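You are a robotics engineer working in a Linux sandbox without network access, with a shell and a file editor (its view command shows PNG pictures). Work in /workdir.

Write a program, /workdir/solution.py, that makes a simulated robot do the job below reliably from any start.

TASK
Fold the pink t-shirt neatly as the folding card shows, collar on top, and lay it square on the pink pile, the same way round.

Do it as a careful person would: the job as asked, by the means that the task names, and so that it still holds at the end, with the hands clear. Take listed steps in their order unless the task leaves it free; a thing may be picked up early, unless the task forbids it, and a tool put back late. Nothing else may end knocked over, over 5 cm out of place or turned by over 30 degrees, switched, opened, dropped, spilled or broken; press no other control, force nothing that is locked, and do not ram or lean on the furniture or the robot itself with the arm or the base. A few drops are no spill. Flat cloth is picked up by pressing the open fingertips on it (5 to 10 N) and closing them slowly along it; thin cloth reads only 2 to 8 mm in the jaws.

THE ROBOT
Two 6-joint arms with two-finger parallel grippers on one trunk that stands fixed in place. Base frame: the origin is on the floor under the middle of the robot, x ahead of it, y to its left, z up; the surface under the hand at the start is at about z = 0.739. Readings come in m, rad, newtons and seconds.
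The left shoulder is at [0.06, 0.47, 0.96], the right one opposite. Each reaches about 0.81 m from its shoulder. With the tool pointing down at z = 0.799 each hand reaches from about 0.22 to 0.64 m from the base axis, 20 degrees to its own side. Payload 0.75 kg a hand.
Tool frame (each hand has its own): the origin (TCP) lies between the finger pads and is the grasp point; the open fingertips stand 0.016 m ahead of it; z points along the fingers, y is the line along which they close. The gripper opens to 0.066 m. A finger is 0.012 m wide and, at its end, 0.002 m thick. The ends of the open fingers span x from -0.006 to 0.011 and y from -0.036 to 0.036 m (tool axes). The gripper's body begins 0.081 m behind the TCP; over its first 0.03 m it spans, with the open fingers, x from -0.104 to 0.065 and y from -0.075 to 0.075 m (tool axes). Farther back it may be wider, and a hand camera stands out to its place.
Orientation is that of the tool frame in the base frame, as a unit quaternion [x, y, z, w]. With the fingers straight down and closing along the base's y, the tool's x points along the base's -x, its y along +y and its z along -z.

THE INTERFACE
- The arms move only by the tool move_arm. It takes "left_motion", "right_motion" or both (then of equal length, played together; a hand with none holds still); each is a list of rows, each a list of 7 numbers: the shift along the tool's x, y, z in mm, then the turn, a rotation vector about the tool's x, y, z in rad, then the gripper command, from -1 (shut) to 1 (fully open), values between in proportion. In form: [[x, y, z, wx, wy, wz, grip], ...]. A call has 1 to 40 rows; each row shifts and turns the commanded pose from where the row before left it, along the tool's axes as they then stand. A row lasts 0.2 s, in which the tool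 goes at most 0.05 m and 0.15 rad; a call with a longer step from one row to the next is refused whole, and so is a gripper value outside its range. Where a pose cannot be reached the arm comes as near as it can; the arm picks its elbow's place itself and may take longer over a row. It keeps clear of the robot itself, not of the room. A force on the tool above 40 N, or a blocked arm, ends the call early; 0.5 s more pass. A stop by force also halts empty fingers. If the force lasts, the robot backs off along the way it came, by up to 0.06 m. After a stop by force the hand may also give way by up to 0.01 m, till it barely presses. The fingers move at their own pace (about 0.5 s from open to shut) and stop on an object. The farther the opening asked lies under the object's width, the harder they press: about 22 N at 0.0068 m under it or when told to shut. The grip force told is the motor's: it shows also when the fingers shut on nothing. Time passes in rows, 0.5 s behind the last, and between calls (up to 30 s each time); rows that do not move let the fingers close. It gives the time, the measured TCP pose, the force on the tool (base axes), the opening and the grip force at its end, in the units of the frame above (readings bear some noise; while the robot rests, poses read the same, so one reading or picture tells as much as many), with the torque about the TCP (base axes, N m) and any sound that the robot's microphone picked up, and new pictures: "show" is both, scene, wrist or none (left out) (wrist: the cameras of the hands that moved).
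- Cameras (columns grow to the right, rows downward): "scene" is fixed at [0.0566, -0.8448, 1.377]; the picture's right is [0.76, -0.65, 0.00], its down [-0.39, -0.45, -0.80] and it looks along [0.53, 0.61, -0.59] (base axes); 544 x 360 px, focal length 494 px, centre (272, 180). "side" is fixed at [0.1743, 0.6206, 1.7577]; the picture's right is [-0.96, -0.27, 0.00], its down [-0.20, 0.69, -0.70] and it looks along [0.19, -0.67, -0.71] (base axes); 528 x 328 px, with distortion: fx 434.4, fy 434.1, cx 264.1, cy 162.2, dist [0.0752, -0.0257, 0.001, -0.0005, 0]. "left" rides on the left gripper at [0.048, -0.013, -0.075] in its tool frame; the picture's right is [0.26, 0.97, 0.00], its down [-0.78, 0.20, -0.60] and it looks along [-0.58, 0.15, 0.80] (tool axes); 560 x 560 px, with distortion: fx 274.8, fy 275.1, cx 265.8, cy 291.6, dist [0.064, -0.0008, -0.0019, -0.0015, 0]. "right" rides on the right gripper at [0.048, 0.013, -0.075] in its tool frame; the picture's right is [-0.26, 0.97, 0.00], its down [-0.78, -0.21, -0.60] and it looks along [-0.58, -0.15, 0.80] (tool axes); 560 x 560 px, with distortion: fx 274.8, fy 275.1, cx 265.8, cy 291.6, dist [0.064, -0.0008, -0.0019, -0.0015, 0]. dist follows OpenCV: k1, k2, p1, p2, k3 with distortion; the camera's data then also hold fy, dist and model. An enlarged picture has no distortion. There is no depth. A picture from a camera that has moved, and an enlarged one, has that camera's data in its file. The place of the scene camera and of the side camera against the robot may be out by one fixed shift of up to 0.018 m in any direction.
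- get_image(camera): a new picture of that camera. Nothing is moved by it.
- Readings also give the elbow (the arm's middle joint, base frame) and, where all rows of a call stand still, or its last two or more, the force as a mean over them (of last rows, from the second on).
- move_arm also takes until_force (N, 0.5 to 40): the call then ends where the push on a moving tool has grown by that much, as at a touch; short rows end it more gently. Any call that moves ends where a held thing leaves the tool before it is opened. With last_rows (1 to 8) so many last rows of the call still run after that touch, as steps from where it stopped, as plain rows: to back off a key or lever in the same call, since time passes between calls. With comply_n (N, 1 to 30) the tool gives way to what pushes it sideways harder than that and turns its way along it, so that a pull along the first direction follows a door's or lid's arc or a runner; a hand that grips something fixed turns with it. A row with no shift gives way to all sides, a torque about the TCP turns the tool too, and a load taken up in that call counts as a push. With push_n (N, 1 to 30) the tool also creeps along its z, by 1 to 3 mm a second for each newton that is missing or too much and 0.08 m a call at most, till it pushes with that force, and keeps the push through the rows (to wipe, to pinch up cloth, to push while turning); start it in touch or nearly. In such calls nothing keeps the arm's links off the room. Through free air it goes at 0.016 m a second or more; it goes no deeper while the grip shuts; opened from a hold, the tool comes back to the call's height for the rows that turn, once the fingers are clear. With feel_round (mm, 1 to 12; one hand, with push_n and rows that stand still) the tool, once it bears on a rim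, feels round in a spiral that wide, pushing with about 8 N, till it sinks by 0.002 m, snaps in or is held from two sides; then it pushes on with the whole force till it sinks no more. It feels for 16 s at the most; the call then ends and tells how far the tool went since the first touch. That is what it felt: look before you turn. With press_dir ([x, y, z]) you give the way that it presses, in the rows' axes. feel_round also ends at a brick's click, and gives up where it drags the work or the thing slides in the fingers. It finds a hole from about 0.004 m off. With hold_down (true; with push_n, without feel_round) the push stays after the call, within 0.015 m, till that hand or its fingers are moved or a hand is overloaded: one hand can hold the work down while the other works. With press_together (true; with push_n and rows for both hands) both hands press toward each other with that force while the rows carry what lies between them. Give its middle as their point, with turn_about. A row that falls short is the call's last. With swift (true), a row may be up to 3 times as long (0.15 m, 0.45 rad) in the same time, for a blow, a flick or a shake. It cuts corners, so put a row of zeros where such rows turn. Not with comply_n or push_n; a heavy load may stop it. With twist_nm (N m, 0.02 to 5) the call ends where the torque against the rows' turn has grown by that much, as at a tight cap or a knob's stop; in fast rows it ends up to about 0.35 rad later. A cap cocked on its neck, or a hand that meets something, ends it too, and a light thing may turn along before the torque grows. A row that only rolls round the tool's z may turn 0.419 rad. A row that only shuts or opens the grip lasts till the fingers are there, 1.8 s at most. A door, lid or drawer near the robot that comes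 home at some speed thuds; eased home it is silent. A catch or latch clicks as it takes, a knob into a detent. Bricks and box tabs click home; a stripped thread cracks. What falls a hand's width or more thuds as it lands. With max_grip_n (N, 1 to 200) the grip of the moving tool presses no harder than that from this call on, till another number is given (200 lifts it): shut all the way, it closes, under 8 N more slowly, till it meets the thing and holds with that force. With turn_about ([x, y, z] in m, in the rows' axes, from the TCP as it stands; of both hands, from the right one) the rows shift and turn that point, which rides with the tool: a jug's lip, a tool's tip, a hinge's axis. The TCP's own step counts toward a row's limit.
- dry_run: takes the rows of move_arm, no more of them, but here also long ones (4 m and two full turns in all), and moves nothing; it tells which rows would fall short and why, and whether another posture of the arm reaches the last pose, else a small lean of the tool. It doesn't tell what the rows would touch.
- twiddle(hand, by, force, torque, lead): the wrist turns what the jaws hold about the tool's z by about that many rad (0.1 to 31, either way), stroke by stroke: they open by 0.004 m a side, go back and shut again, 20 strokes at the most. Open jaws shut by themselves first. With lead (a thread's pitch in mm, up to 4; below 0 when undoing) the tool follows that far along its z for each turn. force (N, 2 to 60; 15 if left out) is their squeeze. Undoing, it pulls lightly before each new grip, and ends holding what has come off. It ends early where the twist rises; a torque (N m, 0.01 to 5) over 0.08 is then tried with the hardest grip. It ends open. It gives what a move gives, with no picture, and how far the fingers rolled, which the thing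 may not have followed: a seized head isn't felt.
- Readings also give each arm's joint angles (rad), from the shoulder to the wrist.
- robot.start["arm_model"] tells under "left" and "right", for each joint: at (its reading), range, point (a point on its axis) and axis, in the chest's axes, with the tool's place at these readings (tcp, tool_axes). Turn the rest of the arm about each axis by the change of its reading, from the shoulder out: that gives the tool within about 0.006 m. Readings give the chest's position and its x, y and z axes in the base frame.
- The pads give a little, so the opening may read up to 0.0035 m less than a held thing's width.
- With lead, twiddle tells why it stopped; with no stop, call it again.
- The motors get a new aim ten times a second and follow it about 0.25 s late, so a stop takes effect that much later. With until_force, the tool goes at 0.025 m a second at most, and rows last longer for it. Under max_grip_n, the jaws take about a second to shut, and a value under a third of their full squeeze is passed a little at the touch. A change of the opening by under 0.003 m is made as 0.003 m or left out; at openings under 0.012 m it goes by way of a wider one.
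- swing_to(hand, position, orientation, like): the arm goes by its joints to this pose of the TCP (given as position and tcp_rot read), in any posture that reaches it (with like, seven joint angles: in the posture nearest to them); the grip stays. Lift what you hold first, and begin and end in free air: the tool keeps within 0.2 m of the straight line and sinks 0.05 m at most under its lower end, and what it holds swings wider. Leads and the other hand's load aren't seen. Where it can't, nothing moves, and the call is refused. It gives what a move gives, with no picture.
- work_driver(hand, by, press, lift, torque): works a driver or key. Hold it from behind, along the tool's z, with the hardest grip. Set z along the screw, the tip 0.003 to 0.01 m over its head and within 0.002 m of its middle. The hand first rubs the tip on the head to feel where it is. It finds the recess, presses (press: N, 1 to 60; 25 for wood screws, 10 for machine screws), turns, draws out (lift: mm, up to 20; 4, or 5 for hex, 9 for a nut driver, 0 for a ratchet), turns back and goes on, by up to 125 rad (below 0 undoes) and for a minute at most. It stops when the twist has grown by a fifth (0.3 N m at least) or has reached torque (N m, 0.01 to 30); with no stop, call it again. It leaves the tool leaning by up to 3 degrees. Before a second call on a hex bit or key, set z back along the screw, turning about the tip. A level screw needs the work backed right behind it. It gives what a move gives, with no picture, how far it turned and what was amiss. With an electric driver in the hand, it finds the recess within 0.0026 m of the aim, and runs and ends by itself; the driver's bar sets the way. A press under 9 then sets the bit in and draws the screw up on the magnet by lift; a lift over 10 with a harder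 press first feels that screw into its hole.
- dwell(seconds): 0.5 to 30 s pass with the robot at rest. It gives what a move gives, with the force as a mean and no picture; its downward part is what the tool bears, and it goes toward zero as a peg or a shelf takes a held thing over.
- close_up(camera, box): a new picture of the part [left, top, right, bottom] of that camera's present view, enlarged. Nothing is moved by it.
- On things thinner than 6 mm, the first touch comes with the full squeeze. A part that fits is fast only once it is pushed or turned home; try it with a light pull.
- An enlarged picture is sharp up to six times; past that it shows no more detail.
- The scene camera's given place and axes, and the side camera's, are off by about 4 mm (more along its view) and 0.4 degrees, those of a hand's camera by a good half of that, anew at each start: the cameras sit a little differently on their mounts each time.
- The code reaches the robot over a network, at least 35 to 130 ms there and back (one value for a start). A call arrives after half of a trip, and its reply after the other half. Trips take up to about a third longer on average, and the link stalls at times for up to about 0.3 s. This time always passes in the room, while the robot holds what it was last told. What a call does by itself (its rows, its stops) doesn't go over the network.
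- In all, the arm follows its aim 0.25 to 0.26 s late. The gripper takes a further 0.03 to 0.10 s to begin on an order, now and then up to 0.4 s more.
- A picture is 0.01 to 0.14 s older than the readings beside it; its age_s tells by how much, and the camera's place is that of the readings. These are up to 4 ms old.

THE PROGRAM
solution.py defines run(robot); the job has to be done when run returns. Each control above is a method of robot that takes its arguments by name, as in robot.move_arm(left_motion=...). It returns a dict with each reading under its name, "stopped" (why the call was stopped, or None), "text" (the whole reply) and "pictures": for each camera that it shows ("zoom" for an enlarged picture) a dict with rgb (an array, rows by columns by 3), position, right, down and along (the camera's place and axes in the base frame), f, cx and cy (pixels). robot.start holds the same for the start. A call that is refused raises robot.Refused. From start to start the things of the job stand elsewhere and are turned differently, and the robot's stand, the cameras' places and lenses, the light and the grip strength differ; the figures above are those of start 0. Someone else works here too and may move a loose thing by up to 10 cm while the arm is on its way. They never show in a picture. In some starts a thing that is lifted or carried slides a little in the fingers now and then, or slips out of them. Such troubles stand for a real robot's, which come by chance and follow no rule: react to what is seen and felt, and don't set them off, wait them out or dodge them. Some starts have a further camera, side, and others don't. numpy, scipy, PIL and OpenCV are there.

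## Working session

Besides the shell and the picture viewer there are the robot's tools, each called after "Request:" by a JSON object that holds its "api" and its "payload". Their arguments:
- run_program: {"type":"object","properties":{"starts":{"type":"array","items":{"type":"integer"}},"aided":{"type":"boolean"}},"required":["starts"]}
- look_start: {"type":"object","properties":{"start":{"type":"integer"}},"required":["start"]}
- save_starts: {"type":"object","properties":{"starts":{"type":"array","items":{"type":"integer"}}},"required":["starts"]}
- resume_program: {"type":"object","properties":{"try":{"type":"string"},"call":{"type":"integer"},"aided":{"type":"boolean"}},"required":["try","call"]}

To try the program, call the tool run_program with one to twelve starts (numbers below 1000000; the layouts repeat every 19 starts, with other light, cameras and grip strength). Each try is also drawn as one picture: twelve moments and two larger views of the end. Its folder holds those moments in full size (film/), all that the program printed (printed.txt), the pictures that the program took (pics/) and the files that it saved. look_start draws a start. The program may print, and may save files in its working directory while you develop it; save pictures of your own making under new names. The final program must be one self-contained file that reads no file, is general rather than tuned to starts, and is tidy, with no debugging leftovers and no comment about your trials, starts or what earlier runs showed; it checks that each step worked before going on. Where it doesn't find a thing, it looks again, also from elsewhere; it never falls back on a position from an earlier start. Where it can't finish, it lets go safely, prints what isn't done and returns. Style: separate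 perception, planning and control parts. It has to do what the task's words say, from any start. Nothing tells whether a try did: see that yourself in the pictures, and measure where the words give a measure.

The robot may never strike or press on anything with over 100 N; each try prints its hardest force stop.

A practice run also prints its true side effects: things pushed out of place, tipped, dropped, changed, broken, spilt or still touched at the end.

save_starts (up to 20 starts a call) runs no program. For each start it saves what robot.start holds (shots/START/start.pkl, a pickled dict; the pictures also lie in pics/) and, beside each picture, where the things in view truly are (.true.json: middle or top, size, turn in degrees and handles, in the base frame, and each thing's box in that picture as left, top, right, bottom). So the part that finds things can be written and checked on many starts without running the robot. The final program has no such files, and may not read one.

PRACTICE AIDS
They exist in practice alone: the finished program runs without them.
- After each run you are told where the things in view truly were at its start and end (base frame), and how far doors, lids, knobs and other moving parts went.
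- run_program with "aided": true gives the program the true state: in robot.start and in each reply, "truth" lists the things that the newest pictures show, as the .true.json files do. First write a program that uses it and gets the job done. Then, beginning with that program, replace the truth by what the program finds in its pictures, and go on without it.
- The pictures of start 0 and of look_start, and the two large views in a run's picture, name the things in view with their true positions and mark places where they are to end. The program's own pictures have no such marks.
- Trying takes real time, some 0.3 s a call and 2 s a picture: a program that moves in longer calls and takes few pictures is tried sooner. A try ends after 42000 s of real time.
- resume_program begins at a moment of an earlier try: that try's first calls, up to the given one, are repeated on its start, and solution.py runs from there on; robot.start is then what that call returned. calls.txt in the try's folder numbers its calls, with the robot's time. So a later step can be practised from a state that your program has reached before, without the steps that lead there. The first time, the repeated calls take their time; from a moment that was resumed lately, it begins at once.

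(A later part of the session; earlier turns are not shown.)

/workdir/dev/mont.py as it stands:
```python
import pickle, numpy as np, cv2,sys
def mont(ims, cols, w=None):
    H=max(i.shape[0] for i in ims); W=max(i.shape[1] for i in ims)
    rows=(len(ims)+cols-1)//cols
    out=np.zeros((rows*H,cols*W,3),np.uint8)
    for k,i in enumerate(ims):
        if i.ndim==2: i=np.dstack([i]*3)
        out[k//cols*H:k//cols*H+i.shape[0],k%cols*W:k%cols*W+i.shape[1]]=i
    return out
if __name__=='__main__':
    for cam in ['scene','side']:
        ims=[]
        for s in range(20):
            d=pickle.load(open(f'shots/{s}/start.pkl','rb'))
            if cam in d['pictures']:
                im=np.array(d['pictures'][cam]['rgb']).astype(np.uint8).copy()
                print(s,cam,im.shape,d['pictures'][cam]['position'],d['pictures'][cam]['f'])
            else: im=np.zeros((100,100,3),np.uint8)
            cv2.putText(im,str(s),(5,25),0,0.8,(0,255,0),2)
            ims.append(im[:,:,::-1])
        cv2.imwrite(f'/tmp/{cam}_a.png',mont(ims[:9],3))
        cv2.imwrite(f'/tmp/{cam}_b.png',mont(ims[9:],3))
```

```bash
cd /workdir && sed -n 325,360p dev/src/e_task.py; cat dev/src/b_perception.py
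```

```text
    def clear_away(self):
        """Set down what is held, and bring both hands clear of the work."""
        holding = [name for name, hand in self.hands.items() if hand.holds]
        for name in holding:
            place = self.hands[name].aim.p
            over_pile = np.abs(self.pile.to_local(place)).max() < 0.13
            floor = self.pile.origin[2] if over_pile else self.table
            with suppress(Trouble):
                self.rig.shift({name: UP * min(floor + 0.03 - place[2], 0)}, step=0.02)
                self.release({name: np.zeros(3)})
        with suppress(Trouble):
            self.rig.shift({name: UP * max(self.table + 0.2 - hand.aim.p[2], 0)
                            for name, hand in self.hands.items()})
            self.rig.glide({name: rest_pose(name, self.table) for name in HANDS},
                           dict.fromkeys(HANDS, FULL_OPENING), self.TRAVEL)


def run(robot):
    job = Job(robot)
    steps = job.steps()
    try:
        while steps:
            steps[0][1]()
            steps.pop(0)
        print("Done: the shirt is folded and lies square on the pile.")
    except (Trouble, robot.Refused) as trouble:
        print(f"Not done: {'; '.join(name for name, _ in steps)}. Reason: {trouble}.")
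    job.clear_away()
# ----------------------------------------------------------------------------------------------
# Perception
# ----------------------------------------------------------------------------------------------

def mirrored(half):
    """An outline in metres from its left half in millimetres."""
    half = np.array(half) / 1000
    return np.vstack([half, half[::-1] * [1, -1]])


# Outlines as (toward the collar, to the left): spread, from the hem; folded, from the middle.
PATTERN = mirrored([(0, 150.5), (231, 151), (217, 187), (297, 236), (306, 230), (334, 183),
                    (358, 136), (385, 68), (399, 50), (390, 33), (385, 12)])
PACKET = mirrored([(-103, 83), (70, 85), (97, 48), (89, 30), (86, 10)])
PILE = clipped(PACKET, (-1, 0), 0.091)
NECK = 0.385  # from the hem to the back of the neck
FOLD = 0.085  # from the middle line to a side fold
MIDDLE = 0.30  # from the hem to the middle of the folded shirt
STAR = -0.034  # from that middle to the star on the chest
CLOTH = 0.003  # height of the spread shirt's outline over the table
LAYER = 0.021  # height of a folded shirt


class View:
    """A picture with its camera. q holds the joint angles if the camera rides on a hand."""

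    def __init__(self, camera, picture, q=None):
        self.camera, self.q, self.rgb = camera, q, np.asarray(picture["rgb"], np.uint8)
        axes = np.column_stack([picture["right"], picture["down"], picture["along"]])
        self.pose = self.read = Pose(np.array(picture["position"], float), turn(rotvec(axes)))
        self.matrix = np.array([[picture["f"], 0, picture["cx"] - 0.5],
                                [0, picture.get("fy", picture["f"]), picture["cy"] - 0.5],
                                [0, 0, 1]])
        self.dist = np.array(picture.get("dist", np.zeros(5)), float)

    def project(self, points):
        x, y, z = np.moveaxis((points - self.pose.p) @ self.pose.R, -1, 0)
        x, y = x / np.maximum(z, 1e-3), y / np.maximum(z, 1e-3)
        k1, k2, p1, p2, k3 = self.dist
        r2 = x * x + y * y
        gain = 1 + r2 * (k1 + r2 * (k2 + r2 * k3))
        bent = np.stack([x * gain + 2 * p1 * x * y + p2 * (r2 + 2 * x * x),
                         y * gain + p1 * (r2 + 2 * y * y) + 2 * p2 * x * y], -1)
        pixels = bent * np.diag(self.matrix)[:2] + self.matrix[:2, 2]
        return np.where(((z > 0.01) & (r2 < 2.5))[..., None], pixels, -1000.0)

    def rays(self, pixels):
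        """Directions in the camera's axes, one unit long along its view."""
        if len(pixels) == 0:
            return np.zeros((0, 3))
        flat = cv2.undistortPoints(np.asarray(pixels, float)[:, None], self.matrix, self.dist)
        return np.column_stack([flat[:, 0], np.ones(len(flat))])

    def on_plane(self, rays, z):
        """Where rays meet a level plane, and how far along the view that is."""
        rays = rays @ self.pose.R.T
        depth = (z - self.pose.p[2]) / np.minimum(rays[:, 2], -0.05)
        return self.pose.p + depth[:, None] * rays, depth

    def sample(self, image, points):
        """An image of this view read at a grid of points; zero outside the picture."""
        pixels = self.project(points).astype(np.float32)
        return cv2.remap(image, pixels[..., 0], pixels[..., 1], cv2.INTER_LINEAR)

    @cached_property
    def smooth(self):
        return cv2.GaussianBlur(self.rgb.astype(np.float32), (0, 0), 1.0)

    @cached_property
    def pink(self):
        red, green, blue = np.moveaxis(self.smooth, -1, 0)
        tint = ((red + blue) / 2 - green) / (red + green + blue + 40)
        return ndimage.binary_opening((tint > 0.065) & (red > green + 25), iterations=1)

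    @cached_property
    def dark(self):
        """The robot's own black parts, without the thin shadows along the cloth's edges."""
        level = np.median(self.smooth[self.pink, 0]) if self.pink.any() else 150
        brightness = np.where(self.pink, 1, self.smooth.max(-1) / level)
        return ndimage.binary_opening(brightness < 0.55, iterations=4) | (brightness < 0.35)

    @cached_property
    def cloth(self):
        """Pink cloth with the prints on it."""
        return ndimage.binary_fill_holes(self.pink) & ~self.dark

    @cached_property
    def evidence(self):
        """1 on cloth, -1 where there is none, 0 where the robot hides the view."""
        hidden = ndimage.binary_dilation(self.dark, iterations=3)
        return (np.where(self.cloth, 1, -1) * ~hidden).astype(np.float32)

    @cached_property
    def edge_rays(self):
        """Rays through the line where cloth meets the background."""
        outlines = cv2.findContours(self.cloth.astype(np.uint8), cv2.RETR_EXTERNAL,
                                    cv2.CHAIN_APPROX_NONE)[0]
        outlines = [outline[::3, 0] for outline in outlines if len(outline) > 80]
        if not outlines:
            return np.zeros((0, 3))
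        pixels = np.vstack(outlines)
        hidden = ndimage.binary_dilation(self.dark, iterations=6, border_value=1)
        pixels = pixels[~hidden[pixels[:, 1], pixels[:, 0]]]
        slope = np.gradient(cv2.GaussianBlur(self.cloth.astype(np.float32), (0, 0), 2))
        normal = -np.column_stack([s[pixels[:, 1], pixels[:, 0]] for s in slope[::-1]])
        normal /= np.linalg.norm(normal, axis=1)[:, None] + 1e-9
        steps = np.arange(-4, 4.1, 0.5)
        across = pixels[:, None] + steps[:, None] * normal[:, None]
        redness = ndimage.map_coordinates(self.smooth[..., 0] - self.smooth[..., 1],
                                          [across[..., 1], across[..., 0]], order=1)
        fall = np.minimum(np.diff(redness, axis=1), 0) ** 2
        offset = fall @ (steps[1:] - 0.25) / (fall.sum(1) + 1e-9)
        return self.rays((pixels + offset[:, None] * normal)[redness[:, -1] < 0.6 * redness[:, 0]])


class Chart:
    """A grid of places on a level plane; rows run along the frame's u, columns along its v."""

    def __init__(self, frame, u_range, v_range, cell):
        self.frame, self.cell = frame, cell
        self.u, self.v = np.arange(*u_range, cell), np.arange(*v_range, cell)

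    def points(self, height=0.0):
        return self.frame.to_base(*np.meshgrid(self.u, self.v, indexing="ij"), height)

    def cloth(self, views, height=0.0):
        """How far the views agree on cloth (1) or on none (-1) at each place."""
        votes = np.array([view.sample(view.evidence, self.points(height)) for view in views])
        return votes.sum(0) / (np.abs(votes).sum(0) + 0.2)


def table_chart(z):
    return Chart(Frame(UP * z, 0.0), (0.0, 0.95), (-0.85, 0.7), 0.005)


def match_outline(chart, cloth, polygon, yaws):
    """The frame in which a polygon covers the cloth best, and how well (1 is perfect)."""
    middle = (polygon.min(0) + polygon.max(0)) / 2
    radius = int(np.linalg.norm(polygon - middle, axis=1).max() / chart.cell) + 8
    best = (-np.inf, None)
    for yaw in yaws:
        corners = (polygon - middle) @ turn(UP * yaw)[:2, :2].T / chart.cell + radius
        inside = cv2.fillPoly(np.zeros((2 * radius + 1,) * 2, np.float32),
                              [np.round(corners[:, ::-1]).astype(np.int32)], 1)
        rim = cv2.dilate(inside, cv2.getStructuringElement(cv2.MORPH_ELLIPSE, (13, 13))) - inside
        score = cv2.filter2D(cloth, -1, (inside / inside.sum() - rim / rim.sum()) / 2,
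                             borderType=cv2.BORDER_CONSTANT)
        row, column = np.unravel_index(score.argmax(), score.shape)
        if score[row, column] > best[0]:
            found = chart.frame.moved(chart.u[row], chart.v[column], yaw).moved(*-middle)
            best = (score[row, column], found)
    return best[::-1]


def find_flat_shirt(views, table):
    """The frame of the spread shirt, with its origin in the middle of the hem, or None."""
    chart = table_chart(table)
    frame, score = match_outline(chart, chart.cloth(views), PATTERN,
                                 np.radians(np.arange(-180, 180, 4)))
    return frame if score > 0.35 else None


class Calibration:
    """Finds the errors of the arms and cameras from views of the spread shirt."""

    FIXED_SPREAD = np.array([0.012] * 3 + [0.008] * 3)
    PLAY = np.array([0.001] * 3 + [0.003] * 3)
    SHIRT_SPREAD = np.array([0.1, 0.1, 0.02, 0.5])

    def __init__(self, models):
        self.models = models
        self.fixed = {"scene": np.zeros(6), "side": np.zeros(6)}

    def place(self, view):
        """Give a view its camera's true pose."""
        if view.camera in self.models:
            view.pose = self.models[view.camera].corrected_camera(view.q, view.read)
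        else:
            error = self.fixed[view.camera]
            view.pose = Pose(view.read.p + error[:3], turn(error[3:]) @ view.read.R)
        return view

    def fit(self, views, shirt):
        """Adjust all errors together; returns the shirt's frame and the share of edges that fit."""
        unknowns = {name: (model.errors, model.ERROR_SPREAD) for name, model in self.models.items()}
        unknowns.update({name: (error, self.FIXED_SPREAD) for name, error in self.fixed.items()})
        unknowns.update({view: (np.zeros(6), self.PLAY) for view in views})
        unknowns["shirt"] = (np.zeros(4), self.SHIRT_SPREAD)
        ends = np.cumsum([len(value) for value, _ in unknowns.values()])
        index = {key: np.arange(end - len(unknowns[key][0]), end) for key, end in zip(unknowns, ends)}
        prior = np.concatenate([spread for _, spread in unknowns.values()]) ** -2.0
        move = unknowns["shirt"][0]
        for scale in np.r_[np.geomspace(0.03, 0.001, 16), [0.001] * 3]:
            frame = Frame(shirt.origin + move[:3], shirt.yaw + move[3])
            normal = np.diag(prior)
            slope = prior * np.concatenate([value for value, _ in unknowns.values()])
            misses = []
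            for view in views:
                miss, noise, jacobian = self._linearise(view, unknowns[view][0], frame)
                weight = (1 + (miss / (2 * scale)) ** 2) ** -2 / (noise ** 2 + 4 * scale ** 2)
                used = np.concatenate([index[view.camera], index[view], index["shirt"]])
                normal[np.ix_(used, used)] += jacobian.T @ (jacobian * weight[:, None])
                slope[used] += jacobian.T @ (miss * weight)
                misses.append(np.abs(miss))
            step = np.linalg.solve(normal, -slope)
            for key, (value, _) in unknowns.items():
                value += step[index[key]]
        for view in views:
            self.place(view)
        misses = np.concatenate(misses)
        return frame, (misses < 0.003).sum() / max((misses < 0.02).sum(), 500)

    def _linearise(self, view, play, frame):
        """How far a view's edges miss the pattern, and how each unknown changes that."""
        self.place(view)
        pivot, by_errors = view.pose.p, np.eye(6)
        if view.camera in self.models:
            (pivot, _), _, by_errors = self.models[view.camera].true_forward(view.q)
        R = turn(play[3:])
        view.pose = Pose(pivot + play[:3] + R @ (view.pose.p - pivot), R @ view.pose.R)
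        points, depth = view.on_plane(view.edge_rays, frame.origin[2] + CLOTH)
        miss, outward = outline_distance(frame.to_local(points), PATTERN)
        outward, sight = frame.direction(*outward.T), points - view.pose.p
        outward[:, 2] = -(outward * sight).sum(1) / np.minimum(sight[:, 2], -0.01)
        by_camera = np.hstack([outward, np.cross(points - pivot, outward)])
        by_shirt = -np.column_stack([outward, np.cross(points - frame.origin, outward)[:, 2]])
        noise = 3 * depth / view.matrix[0, 0] * np.linalg.norm(outward, axis=1)
        return miss, noise, np.hstack([by_camera @ by_errors, by_camera, by_shirt])


def fit_outline(views, frame, polygon, height, reach=0.02, keep=None):
    """Slide a polygon onto the edges seen; returns its frame and the share of edges that fit."""
    points, trust = [], []
    for view in views:
        points.append(view.on_plane(view.edge_rays, frame.origin[2] + height)[0])
        sight = points[-1] - view.pose.p
        trust.append((sight[:, 2] / np.linalg.norm(sight, axis=1)) ** 2)
    points, trust = np.vstack(points), np.concatenate(trust)
    if keep:
        kept = keep(*frame.to_local(points).T)
        points, trust = points[kept], trust[kept]
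    if len(points) < 20:
        return frame, 0.0
    pivot = np.median(frame.to_local(points), axis=0)
    frame, polygon = frame.moved(*pivot), polygon - pivot
    for scale in np.geomspace(reach, 0.002, 12):
        local = frame.to_local(points)
        miss, outward = outline_distance(local, polygon)
        weight = trust * (1 + (miss / (2 * scale)) ** 2) ** -2
        jacobian = np.column_stack([outward, local[:, 0] * outward[:, 1] - local[:, 1] * outward[:, 0]])
        normal = jacobian.T @ (jacobian * weight[:, None]) + np.diag([1, 1, 0.02])
        frame = frame.moved(*np.linalg.solve(normal, jacobian.T @ (miss * weight)))
    return frame.moved(*-pivot), (np.abs(miss) < 0.005).sum() / max((np.abs(miss) < 0.03).sum(), 40)


def refind(views, frame, polygon, height):
    """A garment's frame and fit near where it was, or else wherever it now lies best."""
    chart = Chart(frame, (-0.25, 0.55), (-0.4, 0.4), 0.004)
    moved, _ = match_outline(chart, chart.cloth(views, height), polygon, np.radians(np.arange(-30, 31, 3)))
    near, far = (fit_outline(views, guess, polygon, height) for guess in (frame, moved))
    plausible = np.linalg.norm(far[0].origin - frame.origin) < 0.13
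    return far if plausible and far[1] > near[1] + 0.1 else near


def misfit(views, frame, polygon, height, ignore=None):
    """How far the cloth sticks out of an outline, and how far it falls short of it."""
    chart = Chart(frame, *np.column_stack([polygon.min(0) - 0.08, polygon.max(0) + 0.08]), 0.002)
    points, cloth = chart.points(height), chart.cloth(views, height)
    beyond = outline_distance(frame.to_local(points).reshape(-1, 2), polygon)[0].reshape(cloth.shape)
    if ignore is not None:
        cloth[(np.abs(ignore.to_local(points)) < [0.125, 0.125]).all(-1)] = 0
    patches = ndimage.label(ndimage.binary_opening(cloth > 0.5, iterations=2))[0]
    own = np.isin(patches, patches[(beyond < -0.02) & (patches > 0)])
    bare = ndimage.binary_opening(cloth < -0.5, iterations=4)
    bare = ndimage.binary_propagation(bare & (beyond > 0), mask=bare)
    if not own.any():
        return np.inf, np.inf
    return beyond[own].max(), -beyond[bare].min(initial=0.0)


def find_star(view, frame, height):
    """The frame of the star on a folded shirt, along the point nearest to a guess, or None."""
    chart = Chart(frame, (-0.11, 0.11), (-0.11, 0.11), 0.001)
    prints = view.sample((view.cloth & ~view.pink).astype(np.float32), chart.points(height)) > 0.5
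    depth, patches = ndimage.distance_transform_edt(prints) * chart.cell, ndimage.label(prints)[0]
    if depth.max() < 0.009:
        return None
    rows, columns = np.nonzero(patches == patches.flat[depth.argmax()])
    spots = chart.u[rows] + 1j * chart.v[columns]
    middle = spots.mean()
    return frame.moved(middle.real, middle.imag, np.angle(((spots - middle) ** 5).sum()) / 5)


def spot_piles(views, shirt):
    """The likeliest places of a pile beside the spread shirt, best first."""
    chart = table_chart(shirt.origin[2])
    cloth = chart.cloth(views, 1.5 * LAYER)
    beyond = outline_distance(shirt.to_local(chart.points()).reshape(-1, 2), PATTERN)[0]
    cloth[beyond.reshape(cloth.shape) < 0.03] = 0
    for _ in range(2):
        place, score = match_outline(chart, cloth, PILE, np.radians(np.arange(-45, 45, 5)))
        if score < 0.4:
            return
        yield place
        cloth[np.linalg.norm(place.to_local(chart.points()), axis=-1) < 0.1] = -1


def read_pile(view, guess):
    """The frame of a pile's top, seen from above a guess at its foot, or None."""
    chart = Chart(guess, (-0.22, 0.22), (-0.22, 0.22), 0.004)
    cloth = chart.cloth([view], 1.5 * LAYER)
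    foot, _ = match_outline(chart, cloth, PILE, np.radians(np.arange(-90, 90, 4)))
    star = find_star(view, foot, 1.5 * LAYER)
    if star is None:
        return None
    collar = bearing(foot.origin - star.origin) - guess.yaw
    foot, _ = match_outline(chart, cloth, PILE, collar + np.radians(np.arange(-30, 31, 2)))
    fits = []
    for height in LAYER * np.arange(1, 6):  # the higher the pile, the larger it looks
        top, share = fit_outline([view], Frame(foot.origin + UP * height, foot.yaw), PILE, -LAYER / 2, 0.01)
        edges = top.to_local(view.on_plane(view.edge_rays, top.origin[2] - LAYER / 2)[0])
        fits.append((np.minimum(np.abs(outline_distance(edges, PILE)[0]), 0.01).sum(), share, top))
    _, share, top = min(fits, key=lambda fit: fit[0])
    return top if share > 0.5 else None


def room_behind(view, pile, table):
    """How far ahead the table is clear on a pile's inner side: to the card, known by its print."""
    grey = view.smooth.mean(-1)
    paper = cv2.morphologyEx(grey, cv2.MORPH_CLOSE, np.ones((9, 9)))
    solid = view.cloth | ndimage.binary_opening(view.dark, iterations=4)
    ink = (grey < 0.75 * paper) & ~ndimage.binary_dilation(solid, np.ones((3, 3)), iterations=14)
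    ahead, aside, _ = (view.on_plane(view.rays(np.argwhere(ink)[:, ::-1]), table)[0] - pile.origin).T
    ahead = np.sort(ahead[(ahead > 0.12) & (np.abs(aside + 0.1 * np.sign(pile.origin[1])) < 0.2)])
    return pile.origin[0] + (ahead[30] - 0.035 if len(ahead) > 30 else 0.14)
```

```bash
cd /workdir && cat dev/hooks.py dev/devlog.py dev/e12.py dev/resume.py dev/queue.txt dev/land.py dev/hz.sh dev/sub.py
```

```text
_J=[]; _stage=['A',0]
def tag():
    _stage[1]+=1; return f'{_stage[0]}{_stage[1]}'
def hook(owner,name,before=None,after=None):
    f=getattr(owner,name) if owner else globals()[name]
    def g(*a,**k):
        if before: before(*a,**k)
        try: r=f(*a,**k)
        except Trouble as e: say('TROUBLE',name,e); raise
        if after: after(r,*a,**k)
        return r
    setattr(owner,name,g) if owner else globals().__setitem__(name,g)
def stage(n): _stage[:]=[n,0]; say('==',n)
def _init(r,job,robot):
    _J.append(job); robot.rig=job.rig
def _surveyed(r,job):
    job.rig.robot.cams={c:job.rig.calibration.place(View(c,p)) for c,p in job.rig.robot.start['pictures'].items() if c not in HANDS}
    say('calib',fs(job.shirt),job.table,tlocal(job.rig,job.shirt))
def save_state(job):
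    r=job.rig; pk=lambda f:None if f is None else tuple(f)
    last=dict(r.robot.last_move,pictures={})
    pickle.dump(dict(start=dict(r.robot.start),last=last,errors={h:m.errors for h,m in r.models.items()},fixed=r.calibration.fixed,
        hands={h:dict(command=tuple(H.command),aim=tuple(H.aim),aim_q=H.aim_q,lead=H.lead,trim=H.trim,opening=H.opening) for h,H in r.hands.items()},
        job={k:(('F',tuple(v)) if isinstance(v,Frame) else ('V',v)) for k,v in vars(job).items() if k not in ('rig','hands','models')}),open(f'state_{r.robot.n}.pkl','wb'))
def _refound(r,views,frame,poly,h):
    job=_J[0]; f,share=r; t=tag(); small=poly[:,0].min()<-0.05
    if small: top(t,views,f,poly,h,(-.16,.16),(-.16,.16),0.0007); f=f.moved(-MIDDLE,0)
    else: top(t,views,f,poly)
    say(t,'n',job.rig.robot.n,fs(frame),fs(r[0]),f'{share:.2f}',np.round(np.array(misfit(views,r[0],poly,h,job.pile))*1000),tlocal(job.rig,f),edges(views,f,(0.21,0.29,0.36) if small else (0.02,0.1,0.2,0.3,0.36)))
    save_state(job)
def _star(r,view,frame,h):
    job=_J[0]
    if _stage[0]!='E': return
    t=tag(); top(t,[view],frame,PILE,0.008,(-.16,.16),(-.16,.16),0.0007); snap_at(job.rig,t+'s','scene',frame.origin,0.12); T=tshirt(job.rig)
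    if r: say(t,'star',np.round(frame.to_local(r.moved(-STAR,0).origin)*1000),round(np.degrees(r.yaw-frame.yaw),1),np.round(np.array(misfit([view],frame,PACKET,0.008))*1000))
    P=truth(job.rig.robot.last).get('folded pink t-shirt')
    if T and P:
        f=Frame(np.r_[P['centre'][:2],P['foot_top_z'][1]],np.radians(P['yaw']+90)); say(t,'true',np.round(f.to_local(np.array(T['corners']))*1000).astype(int).tolist(),tlocal(job.rig,f))
def _release(job,ways,*a):
    c=np.mean([job.hands[h].aim.p for h in ways],axis=0); snap_at(job.rig,_stage[0]+'rel','scene',c,0.17)
    say('release',fs(job.shirt),tlocal(job.rig,job.shirt))
    _stage[:]=[_stage[0]+'x',0]
hook(Job,'__init__',after=_init); hook(Job,'survey',after=_surveyed); hook(None,'refind',after=_refound); hook(None,'find_star',after=_star)
hook(Job,'fold_side',lambda job,near:stage(near[0].upper())); hook(Job,'fold_hem',lambda job:stage('H')); hook(Job,'lay_on_pile',lambda job:stage('P')); hook(Job,'inspect',lambda job:stage('E'))
hook(Job,'release',_release); hook(Job,'put_back',lambda job,p:say('PUTBACK'))
hook(Job,'take',after=lambda seen,job,P:say('took',{h:(np.round(job.shirt.to_local(seen[h].to_base(*P[h].edge))*1000-P[h].edge*1000).tolist(),job.hands[h].read_opening) for h in P}))
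hook(Job,'look_at_pile',after=lambda r,job,g:say('pile',r,job.pile and (fs(job.pile),round(job.pile.origin[2]-job.table,3),round(job.farthest,3))))
hook(Job,'slide',lambda job,spots,goal,*a:say('slide',fs(job.shirt),fs(goal)))
def _inspected(job):
    rig,pile=job.rig,job.pile
    rig.glide({'left':aimed(np.array([0.33,max(pile.origin[1]+0.42,-0.05),job.table+0.13]),-1.3,pile.origin+[0,0.1,0])},step=0.045)
    v=rig.look('left')[0]; c=v.project(pile.origin); r=0.11*v.matrix[0,0]/np.linalg.norm(pile.origin-v.pose.p)
    snap(rig,'El','left',np.clip([c[0]-1.3*r,c[1]-r,c[0]+1.3*r,c[1]+r],0,560))
hook(Job,'inspect',_inspected)
_run=run
def run(robot): _run(Log(robot))

import os, pickle, time, re
np.set_printoptions(precision=4, suppress=True, linewidth=200)
_dev=open('dev.txt','w')
def say(*a): print(*a,file=_dev,flush=True)
class Log:
    def __init__(s,robot):
        s.r=robot; s.start=robot.start; s.Refused=robot.Refused; s.n=0; s.rig=None
        s.f=open('log.pkl','wb'); s.dump('start',{},robot.start)
    def dump(s,name,kw,r):
        r=dict(r); r['pictures']={c:{k:v for k,v in p.items() if k!='rgb'} for c,p in (r.get('pictures') or {}).items()}
        pickle.dump((name,kw,r),s.f); s.f.flush()
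    def __getattr__(s,name):
        def call(**kw):
            t=time.time(); r=getattr(s.r,name)(**kw); s.n+=1; s.last=r
            s.dump(name,kw,r)
            msg=f"[{s.n}] {name[:4]} {time.time()-t:.0f}s t={r.get('clock')} {kw.get('camera','')}"
            if name=='move_arm':
                s.last_move=r
                for h in HANDS:
                    if h+'_motion' in kw and s.rig:
                        H=s.rig.hands[h]; H.update(r)
                        msg+=f"| {h[0]} {np.round(H.tip.p*1000).astype(int)} e{np.round((H.tip.p-H.aim.p)*1000,1)} F{np.round(H.force).astype(int)} o{r[h+'_opening']*1000:.1f} "
                bad=[l for l in r['text'].split('\n') if 'out of reach' in l]
                if r.get('stopped') or bad: msg+=f" STOP {r['stopped']} {bad}"
            say(msg)
            return r
        return call
def truth(r):
    return {t['name']:t for t in sorted(r.get('truth') or [],key=lambda t:t['centre'][2])}
START=int(re.findall(r'start(\d+)',os.getcwd())[0])
def snap(rig,tag,cam,box=None):
    r=rig.robot.close_up(camera=cam,box=[int(x) for x in box]) if box is not None else rig.robot.get_image(camera=cam)
    im=np.asarray(list(r['pictures'].values())[0]['rgb'],np.uint8)
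    if cam in HANDS: im=im[::-1,::-1]
    cv2.imwrite(f's_{tag}.png',im[...,::-1])
def snap_at(rig,tag,cam,p,size):
    if cam not in rig.robot.cams: return
    v=rig.robot.cams[cam]; c=v.project(np.array(p)); r=size*v.matrix[0,0]/np.linalg.norm(p-v.pose.p); H,W=v.rgb.shape[:2]
    box=[max(0,c[0]-1.3*r),max(0,c[1]-r),min(W,c[0]+1.3*r),min(H,c[1]+r)]
    if box[2]-box[0]>20 and box[3]-box[1]>20: snap(rig,tag,cam,box)
TIPBOX=[130,60,410,340]
def top(tag,views,frame,polygon=None,h=0.005,U=(-0.05,0.45),V=(-0.27,0.27),cell=0.001):
    ch=Chart(frame,U,V,cell); P=ch.points(h); acc=np.zeros(P.shape,np.float32); best=np.zeros(P.shape[:2])
    for v in views:
        ok=v.sample((~ndimage.binary_dilation(ndimage.binary_opening(v.dark,iterations=3),iterations=8,border_value=1)).astype(np.float32),P)
        d=P-v.pose.p; w=(ok>.99)*np.abs(d[...,2])/np.linalg.norm(d,axis=-1)**3
        m=w>best; acc[m]=v.sample(v.rgb,P)[m]; best=np.maximum(best,w)
    im=np.ascontiguousarray(acc.astype(np.uint8))
    if polygon is not None:
        for q in (polygon-[U[0],V[0]])/cell: cv2.circle(im,(int(q[1]),int(q[0])),2,(0,160,0),-1)
    cv2.imwrite(f's_{tag}.png',im[::-1,::-1,::-1])
def fs(f): return f"({f.origin[0]*1000:.0f},{f.origin[1]*1000:.0f},{np.degrees(f.yaw):.1f})"
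def tshirt(rig):
    return truth(rig.robot.last).get('pink t-shirt')
def tlocal(rig,f):
    t=tshirt(rig)
    return None if not t else (np.round(f.to_local(np.array(t['own_corners']+[t['neck']]))*1000).astype(int).tolist(), round((t['top_z']-f.origin[2])*1000))
_vf=open('views.pkl','wb'); _views=Rig.views
def _logged_views(self,reply):
    vs=_views(self,reply)
    for v in vs:
        v.n=self.robot.n; pickle.dump((v.n,v.camera,tuple(v.pose),v.q,{k:x for k,x in reply['pictures'][v.camera].items() if k!='rgb'}),_vf); _vf.flush()
    return vs
Rig.views=_logged_views
def edges(views,f,us,h=0.006):
    ch=Chart(f,(-0.05,0.45),(-0.27,0.27),0.001); c=ch.cloth(views,h)>0; out=[]
    for u in us:
        i=np.flatnonzero(c[int((u+0.05)*1000)]); out.append(f'{i[0]-270}:{i[-1]-270}' if len(i) else '-')
    for v in (-0.07,0,0.07):
        i=np.flatnonzero(c[:,int((v+0.27)*1000)]); out.append(f'u{i[0]-50}:{i[-1]-50}' if len(i) else '-')
    return ' '.join(out)
def rel(job,y=0.02):
    watch(job,y); report(job,'K0')
    job.release({'right':job.pile.direction(0,-0.05)+UP*0.016},0.03); report(job,'K1')
def stroke(job,tag,u,v0,v1,h,opening=0.0,yaw=0.0,lean=0.0,force=None,du=0):
    rig,pile=job.rig,job.pile; R=tool_axes(pile.yaw+yaw,lean,pile.yaw+np.pi/2)
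    rig.glide({'right':Pose(pile.to_base(u,v0,0.075),R)},{'right':opening},0.045)
    rig.glide({'right':Pose(pile.to_base(u,v0,h),R)},step=0.02)
    if force: rig.press(['right'],force)
    report(job,tag+'a')
    if v1!=v0: rig.shift({'right':pile.direction(du,v1-v0)},step=0.015); report(job,tag+'b')
    rig.shift({'right':UP*0.06},step=0.03); report(job,tag+'c')
def rebuild(robot,run,call):
    S=pickle.load(open(f'/workdir/runs/{run}_start{START}/state_{call}.pkl','rb')); robot=Log(robot); robot.start=S['start']
    job=Job(robot); rig=job.rig; rig.calibration.fixed=S['fixed']; robot.last_move=robot.last=S['last']
    for h,H in rig.hands.items():
        H.model.errors[:]=S['errors'][h]; H.update(S['last']); d=S['hands'][h]; vars(H).update(d,command=Pose(*d['command']),aim=Pose(*d['aim']))
    for k,(t,v) in S['job'].items(): setattr(job,k,Frame(*v) if t=='F' else v)
    robot.cams={c:rig.calibration.place(View(c,p)) for c,p in robot.start['pictures'].items() if c not in HANDS}
    return job
def rebuild2(robot,run,call,now):
    job=rebuild(robot,run,call); f=open(f'/workdir/runs/{run}_start{START}/log.pkl','rb'); L=[pickle.load(f) for _ in range(now+1)]
    for h,H in job.hands.items():
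        c=H.command
        for n,kw,r in L[call+1:]:
            for row in kw.get(h+'_motion',[]): row=np.array(row); c=Pose(c.p+c.R@row[:3]/1000,c.R@turn(row[3:6]))
        H.update(robot.start); H.restart(); H.command=c
        e=H.model.errors.copy(); H.model.errors[:]=0; q=H.model.solve(shifted(c,c.R@TIP),H.q); H.model.errors[:]=e
        t=H.model.true_forward(q)[0]; H.aim,H.aim_q=shifted(t,t.R@TIP),q
    return job
def report(job,tag):
    rig,pile=job.rig,job.pile; shots(rig,tag,pile.origin+UP*0.01,0.11); H=job.hands['right']
    T=truth(rig.robot.last); P=T.get('folded pink t-shirt'); S=T.get('pink t-shirt')
    print(tag,'hand',np.round(np.r_[pile.to_local(H.tip.p),H.tip.p[2]-pile.origin[2]]*1000),'F',round(H.force[2]),'pile',P and np.round(pile.to_local(np.array(P['centre']))*1000),'top',S and round((S['top_z']-P['foot_top_z'][1])*1000),
      S and np.round(np.c_[pile.to_local(np.array(S['corners']+[S['centre']])),np.array(S['corners']+[S['centre']])[:,2]-P['foot_top_z'][1]]*1000).astype(int).tolist())
def shots(rig,tag,p,size=0.14):
    snap_at(rig,tag,'scene',p,size)
    v=rig.robot.cams.get('L')
    if v is not None:
        c=v.project(np.array(p)); r=size*v.matrix[0,0]/np.linalg.norm(p-v.pose.p)
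        snap(rig,tag+'l','left',np.clip([c[0]-1.3*r,c[1]-r,c[0]+1.3*r,c[1]+r],0,560))
def watch(job,y=-0.05):
    job.rig.glide({'left':aimed(np.array([0.33,y,0.88]),-1.3,job.pile.origin+[0,0.1,0])},{'left':FULL_OPENING},step=0.045)
    job.rig.robot.cams['L']=job.rig.look('left')[0]
def finish(job):
    stage('E'); view=job.look_down_on(job.pile,'right'); find_star(view,job.pile,LAYER); shots(job.rig,'End',job.pile.origin,0.1)
    print(''.join(open('dev.txt').readlines()[-5:]))
def run(robot):
    q=open('/workdir/dev/queue.txt').read().strip().split('\n'); n=int(os.getcwd().split('/')[-1][:3])
    cmd=dict(l.split(' ',1) for l in q)[str(n)]; print(cmd)
    exec(cmd,dict(globals(),R=lambda run,call,now=None:rebuild2(robot,run,call,now) if now else rebuild(robot,run,call)))
18 page(R('015',7),thick=0.006)
19 page(R('015',7),thick=0.008,lean=-0.5,twist=0.25)
22 page(R('021',123))
23 page(R('021',123),chunk=30)
24 page(R('021',123),chunk=30,tail=((0.10,0.110,0.6),(0.04,0.074,0.9),(0,0.016,1)),over=0.022)
28 J=R('027',130,137); rel(J); stroke(J,'K2',-0.02,0.0,-0.07,0.016,0.064,1.57); stroke(J,'K3',-0.02,-0.04,-0.06,0.010,0.064,1.57); finish(J)
29 J=R('027',130,137); rel(J); stroke(J,'K2',-0.02,-0.04,-0.058,0.012,0.064,1.57); finish(J)
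30 J=R('027',130,137); rel(J); stroke(J,'K2',-0.02,-0.01,-0.026,0.012,0.064,1.57); finish(J)
31 J=R('027',130,137); rel(J); stroke(J,'K2',-0.01,-0.04,-0.058,0.012,0.0,0,0.6); finish(J)
32 J=R('027',130,137); rel(J); stroke(J,'K2',0.005,-0.048,-0.066,0.012,0.064,1.57,du=0.010); finish(J)
33 J=R('027',130,137); rel(J); stroke(J,'K2',0.0,-0.035,-0.053,0.012,0.064,1.57,du=0.010); stroke(J,'K3',0.0,-0.07,-0.07,0.008,0.064,1.57); stroke(J,'K4',0.04,-0.06,-0.06,0.008,0.02,1.57); finish(J)
import sys,glob,re,numpy as np
sys.path.insert(0,'/workdir/dev')
from sol import *
def fr(s):
    x,y,a=map(float,s.split(',')); return Frame(np.array([x/1000,y/1000,0]),np.radians(a))
for p in sys.argv[1].split(','):
  for run in sorted(glob.glob(f'/workdir/runs/{p}*'),key=lambda r:int(re.findall(r'start(\d+)',r)[0])):
    T=open(run+'/dev.txt').read()
    P=re.findall(r'\nP\d n (\d+) \((.*?)\) \((.*?)\)',T); pile=re.findall(r"pile True \('\((.*?)\)",T)
    E=re.findall(r'E\d star (.*)',T); Tr=re.findall(r'E\d true .*?\]\] (.*)',T)
    if not P: print(run); continue
    pile=fr(pile[-1]); goal,pk=fr(P[-1][1]),fr(P[-1][2])
    print(run.split('/')[-1],'n',P[-1][0],'psi %.0f'%np.degrees(pile.yaw),'plan %.0f mis %.0f'%(np.degrees(goal.yaw-pile.yaw),np.degrees(pk.yaw-pile.yaw)),'err',np.round(goal.to_local(pk.origin)*1000),'hinge',np.round(pile.to_local(pk.to_base(0,-FOLD))*1000),'|',E[-1] if E else '',Tr[-1] if Tr else '')
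for f in $(ls -v /workdir/runs/$1_*/dev.txt); do echo "$(echo $f | grep -o 'start[0-9]*') $(grep '^Hx1' $f | sed 's/.*(\[\[/[[/' | sed 's/).*//') | $(grep '^P[0-9]' $f | tail -1| sed 's/.*\]\],//'| sed 's/).*//') | $(sed -n '/== P/,$p' $f | grep -o ' o[0-9]\.[0-9]' | tr -d '\n') $(grep 'E1 true' $f | sed 's/.*\]\],//') $(grep -cE 'TROUBLE|PUTBACK|STOP' $f)"; done
def sub(p,*pairs):
    p='/workdir/dev/src/'+p; s=open(p).read()
    for a,b in pairs:
        if isinstance(a,tuple): i=s.index(a[0]); j=s.index(a[1],i) if a[1] else len(s); s=s[:i]+b+s[j:]
        else: assert a in s,a; s=s.replace(a,b)
    open(p,'w').write(s)
```

```bash
cd /workdir && python3 dev/land.py 027; bash dev/hz.sh 027; python3 dev/mm.py 027 6 300 E1 El; cat dev/mm.py
```

```text
027_start17 n 121 psi -20 plan 0 mis 1 err [-7.  3.] hinge [ -5. 114.] | [-11.   2.] 6.1 [17. 12.] ([[83, 29], [76, -46], [0, 46], [-1, -51], [81, 2]], 36)
027_start20 n 123 psi -19 plan 2 mis 3 err [-7. -0.] hinge [-12. 114.] | [-12.   6.] 5.3 [ 9. 12.] ([[79, 50], [73, -31], [4, 49], [-8, -45], [78, 13]], 42)
027_start1007 n 111 psi -17 plan -0 mis 0 err [-4. -0.] hinge [ -2. 111.] | [-9.  8.] 2.7 [15. 14.] ([[89, 37], [77, -47], [13, 37], [7, -36], [81, 2]], 43)
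027_start1008 n 124 psi -19 plan 2 mis 2 err [-4.  6.] hinge [ -9. 119.] | [-19.   9.] 9.3 [12. 12.] ([[82, 61], [69, -23], [1, 52], [-15, -38], [73, 23]], 43)
027_start2002 n 129 psi 21 plan 0 mis 3 err [ 2. -7.] hinge [  6. 104.] | [-5.  4.] 10.4 [21. 22.] ([[93, 71], [83, -43], [16, 44], [4, -22], [87, 18]], 49)
027_start2003 n 108 psi -9 plan -0 mis -0 err [1. 1.] hinge [  1. 112.] | [-4.  5.] 2.0 [13. 18.] ([[84, 38], [72, -52], [22, 39], [10, -39], [84, 1]], 38)
027_start2005 n 124 psi 3 plan -0 mis -0 err [-3. -3.] hinge [ -4. 108.] | [-3.  4.] -1.5 [15. 18.] ([[100, 36], [85, -57], [24, 43], [3, -47], [89, -3]], 36)
027_start2006 n 114 psi 30 plan -14 mis -15 err [ 3. -2.] hinge [ 32. 122.] | [-7.  9.] -1.6 [13. 16.] ([[99, 45], [82, -47], [21, 45], [4, -33], [84, 3]], 38)
027_start2007 n 121 psi 0 plan -0 mis -0 err [ 2. -1.] hinge [  2. 110.] | [-1.  8.] 3.5 [ 9. 24.] ([[85, 46], [78, -39], [17, 52], [2, -51], [88, 9]], 47)
027_start2008 n 141 psi -20 plan -0 mis 1 err [-5. -1.] hinge [ -4. 111.] | [ 2. 13.] 6.9 [14. 28.] ([[75, 60], [73, -49], [16, 43], [20, -36], [86, 13]], 45)
027_start2015 n 128 psi -19 plan 2 mis 3 err [-8.  2.] hinge [-12. 115.] | [-13.   5.] 7.6 [15. 14.] ([[85, 49], [73, -41], [6, 37], [3, -42], [77, 13]], 40)
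027_start2019 n 130 psi -26 plan 2 mis 3 err [-4. -1.] hinge [ -7. 114.] | [-8. 10.] 9.8 [16. 18.] ([[87, 47], [72, -35], [9, 34], [-2, -57], [80, 12]], 60)
start17 [[383, -33], [382, 34], [303, -52], [299, 54], [385, -2]], 33 |  33 |  o6.7 o6.3  36) 0
start20 [[378, -46], [377, 27], [305, -53], [290, 45], [381, -3]], 37 |  37 |  o6.1 o5.8  42) 0
start1007 [[388, -45], [391, 28], [314, -46], [315, 35], [387, -9]], 36 |  38 |  o7.3 o6.5  43) 0
start1008 [[379, -40], [380, 22], [304, -53], [284, 51], [378, -9]], 33 |  34 |  o5.9 o4.5  43) 0
start2002 [[385, -37], [376, 64], [316, -30], [292, 45], [382, 7]], 35 |  35 |  o6.2 o5.3  49) 0
start2003 [[380, -30], [385, 44], [319, -38], [308, 51], [387, 4]], 32 |  31 |  o6.3 o5.9  38) 0
start2005 [[382, -48], [385, 30], [307, -57], [295, 43], [380, -12]], 35 |  36 |  o7.3 o5.3  36) 0
start2006 [[389, -34], [389, 38], [319, -41], [305, 43], [387, 4]], 43 |  43 |  o6.8 o4.6  38) 0
start2007 [[378, -33], [375, 33], [310, -47], [295, 62], [384, 1]], 33 |  34 |  o5.7 o5.1  47) 1
start2008 [[380, -44], [381, 45], [320, -45], [318, 42], [392, -2]], 37 |  35 |  o7.0 o4.7  45) 0
start2015 [[378, -42], [380, 36], [305, -45], [302, 45], [380, -8]], 30 |  30 |  o6.3 o5.0  40) 0
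start2019 [[381, -40], [386, 38], [311, -43], [294, 66], [383, 3]], 35 |  35 |  o6.1 o4.6  60) 0
import sys,cv2,glob,re,numpy as np,os
sys.path.insert(0,'/workdir/dev')
from mont import mont
# usage: mm.py runprefix cols size tag...   (a tag with * takes the newest match)
runs=sorted([r for p in sys.argv[1].split(',') for r in glob.glob(f'/workdir/runs/{p}'+('' if 'start' in p else '*'))],key=lambda r:(r.split('/')[-1][:3],int(re.findall(r'start(\d+)',r)[0]))); cols=int(sys.argv[2]); S=int(sys.argv[3])
ims=[]
for run in runs:
    for n in sys.argv[4:]:
        f=sorted(glob.glob(f'{run}/s_{n}.png'),key=os.path.getmtime)
        im=cv2.imread(f[-1]) if f else np.zeros((S//2,S,3),np.uint8)
        k=S/max(im.shape[:2])
        im=cv2.resize(im,None,fx=k,fy=k,interpolation=cv2.INTER_AREA if k<1 else cv2.INTER_CUBIC)
        cv2.putText(im,re.findall(r'start(\d+)',run)[0]+' '+(f[-1].split('/s_')[1][:-4] if f else ''),(3,13),0,0.45,(0,200,0),1); ims.append(im)
cv2.imwrite('/tmp/m.png',mont(ims,cols))
```

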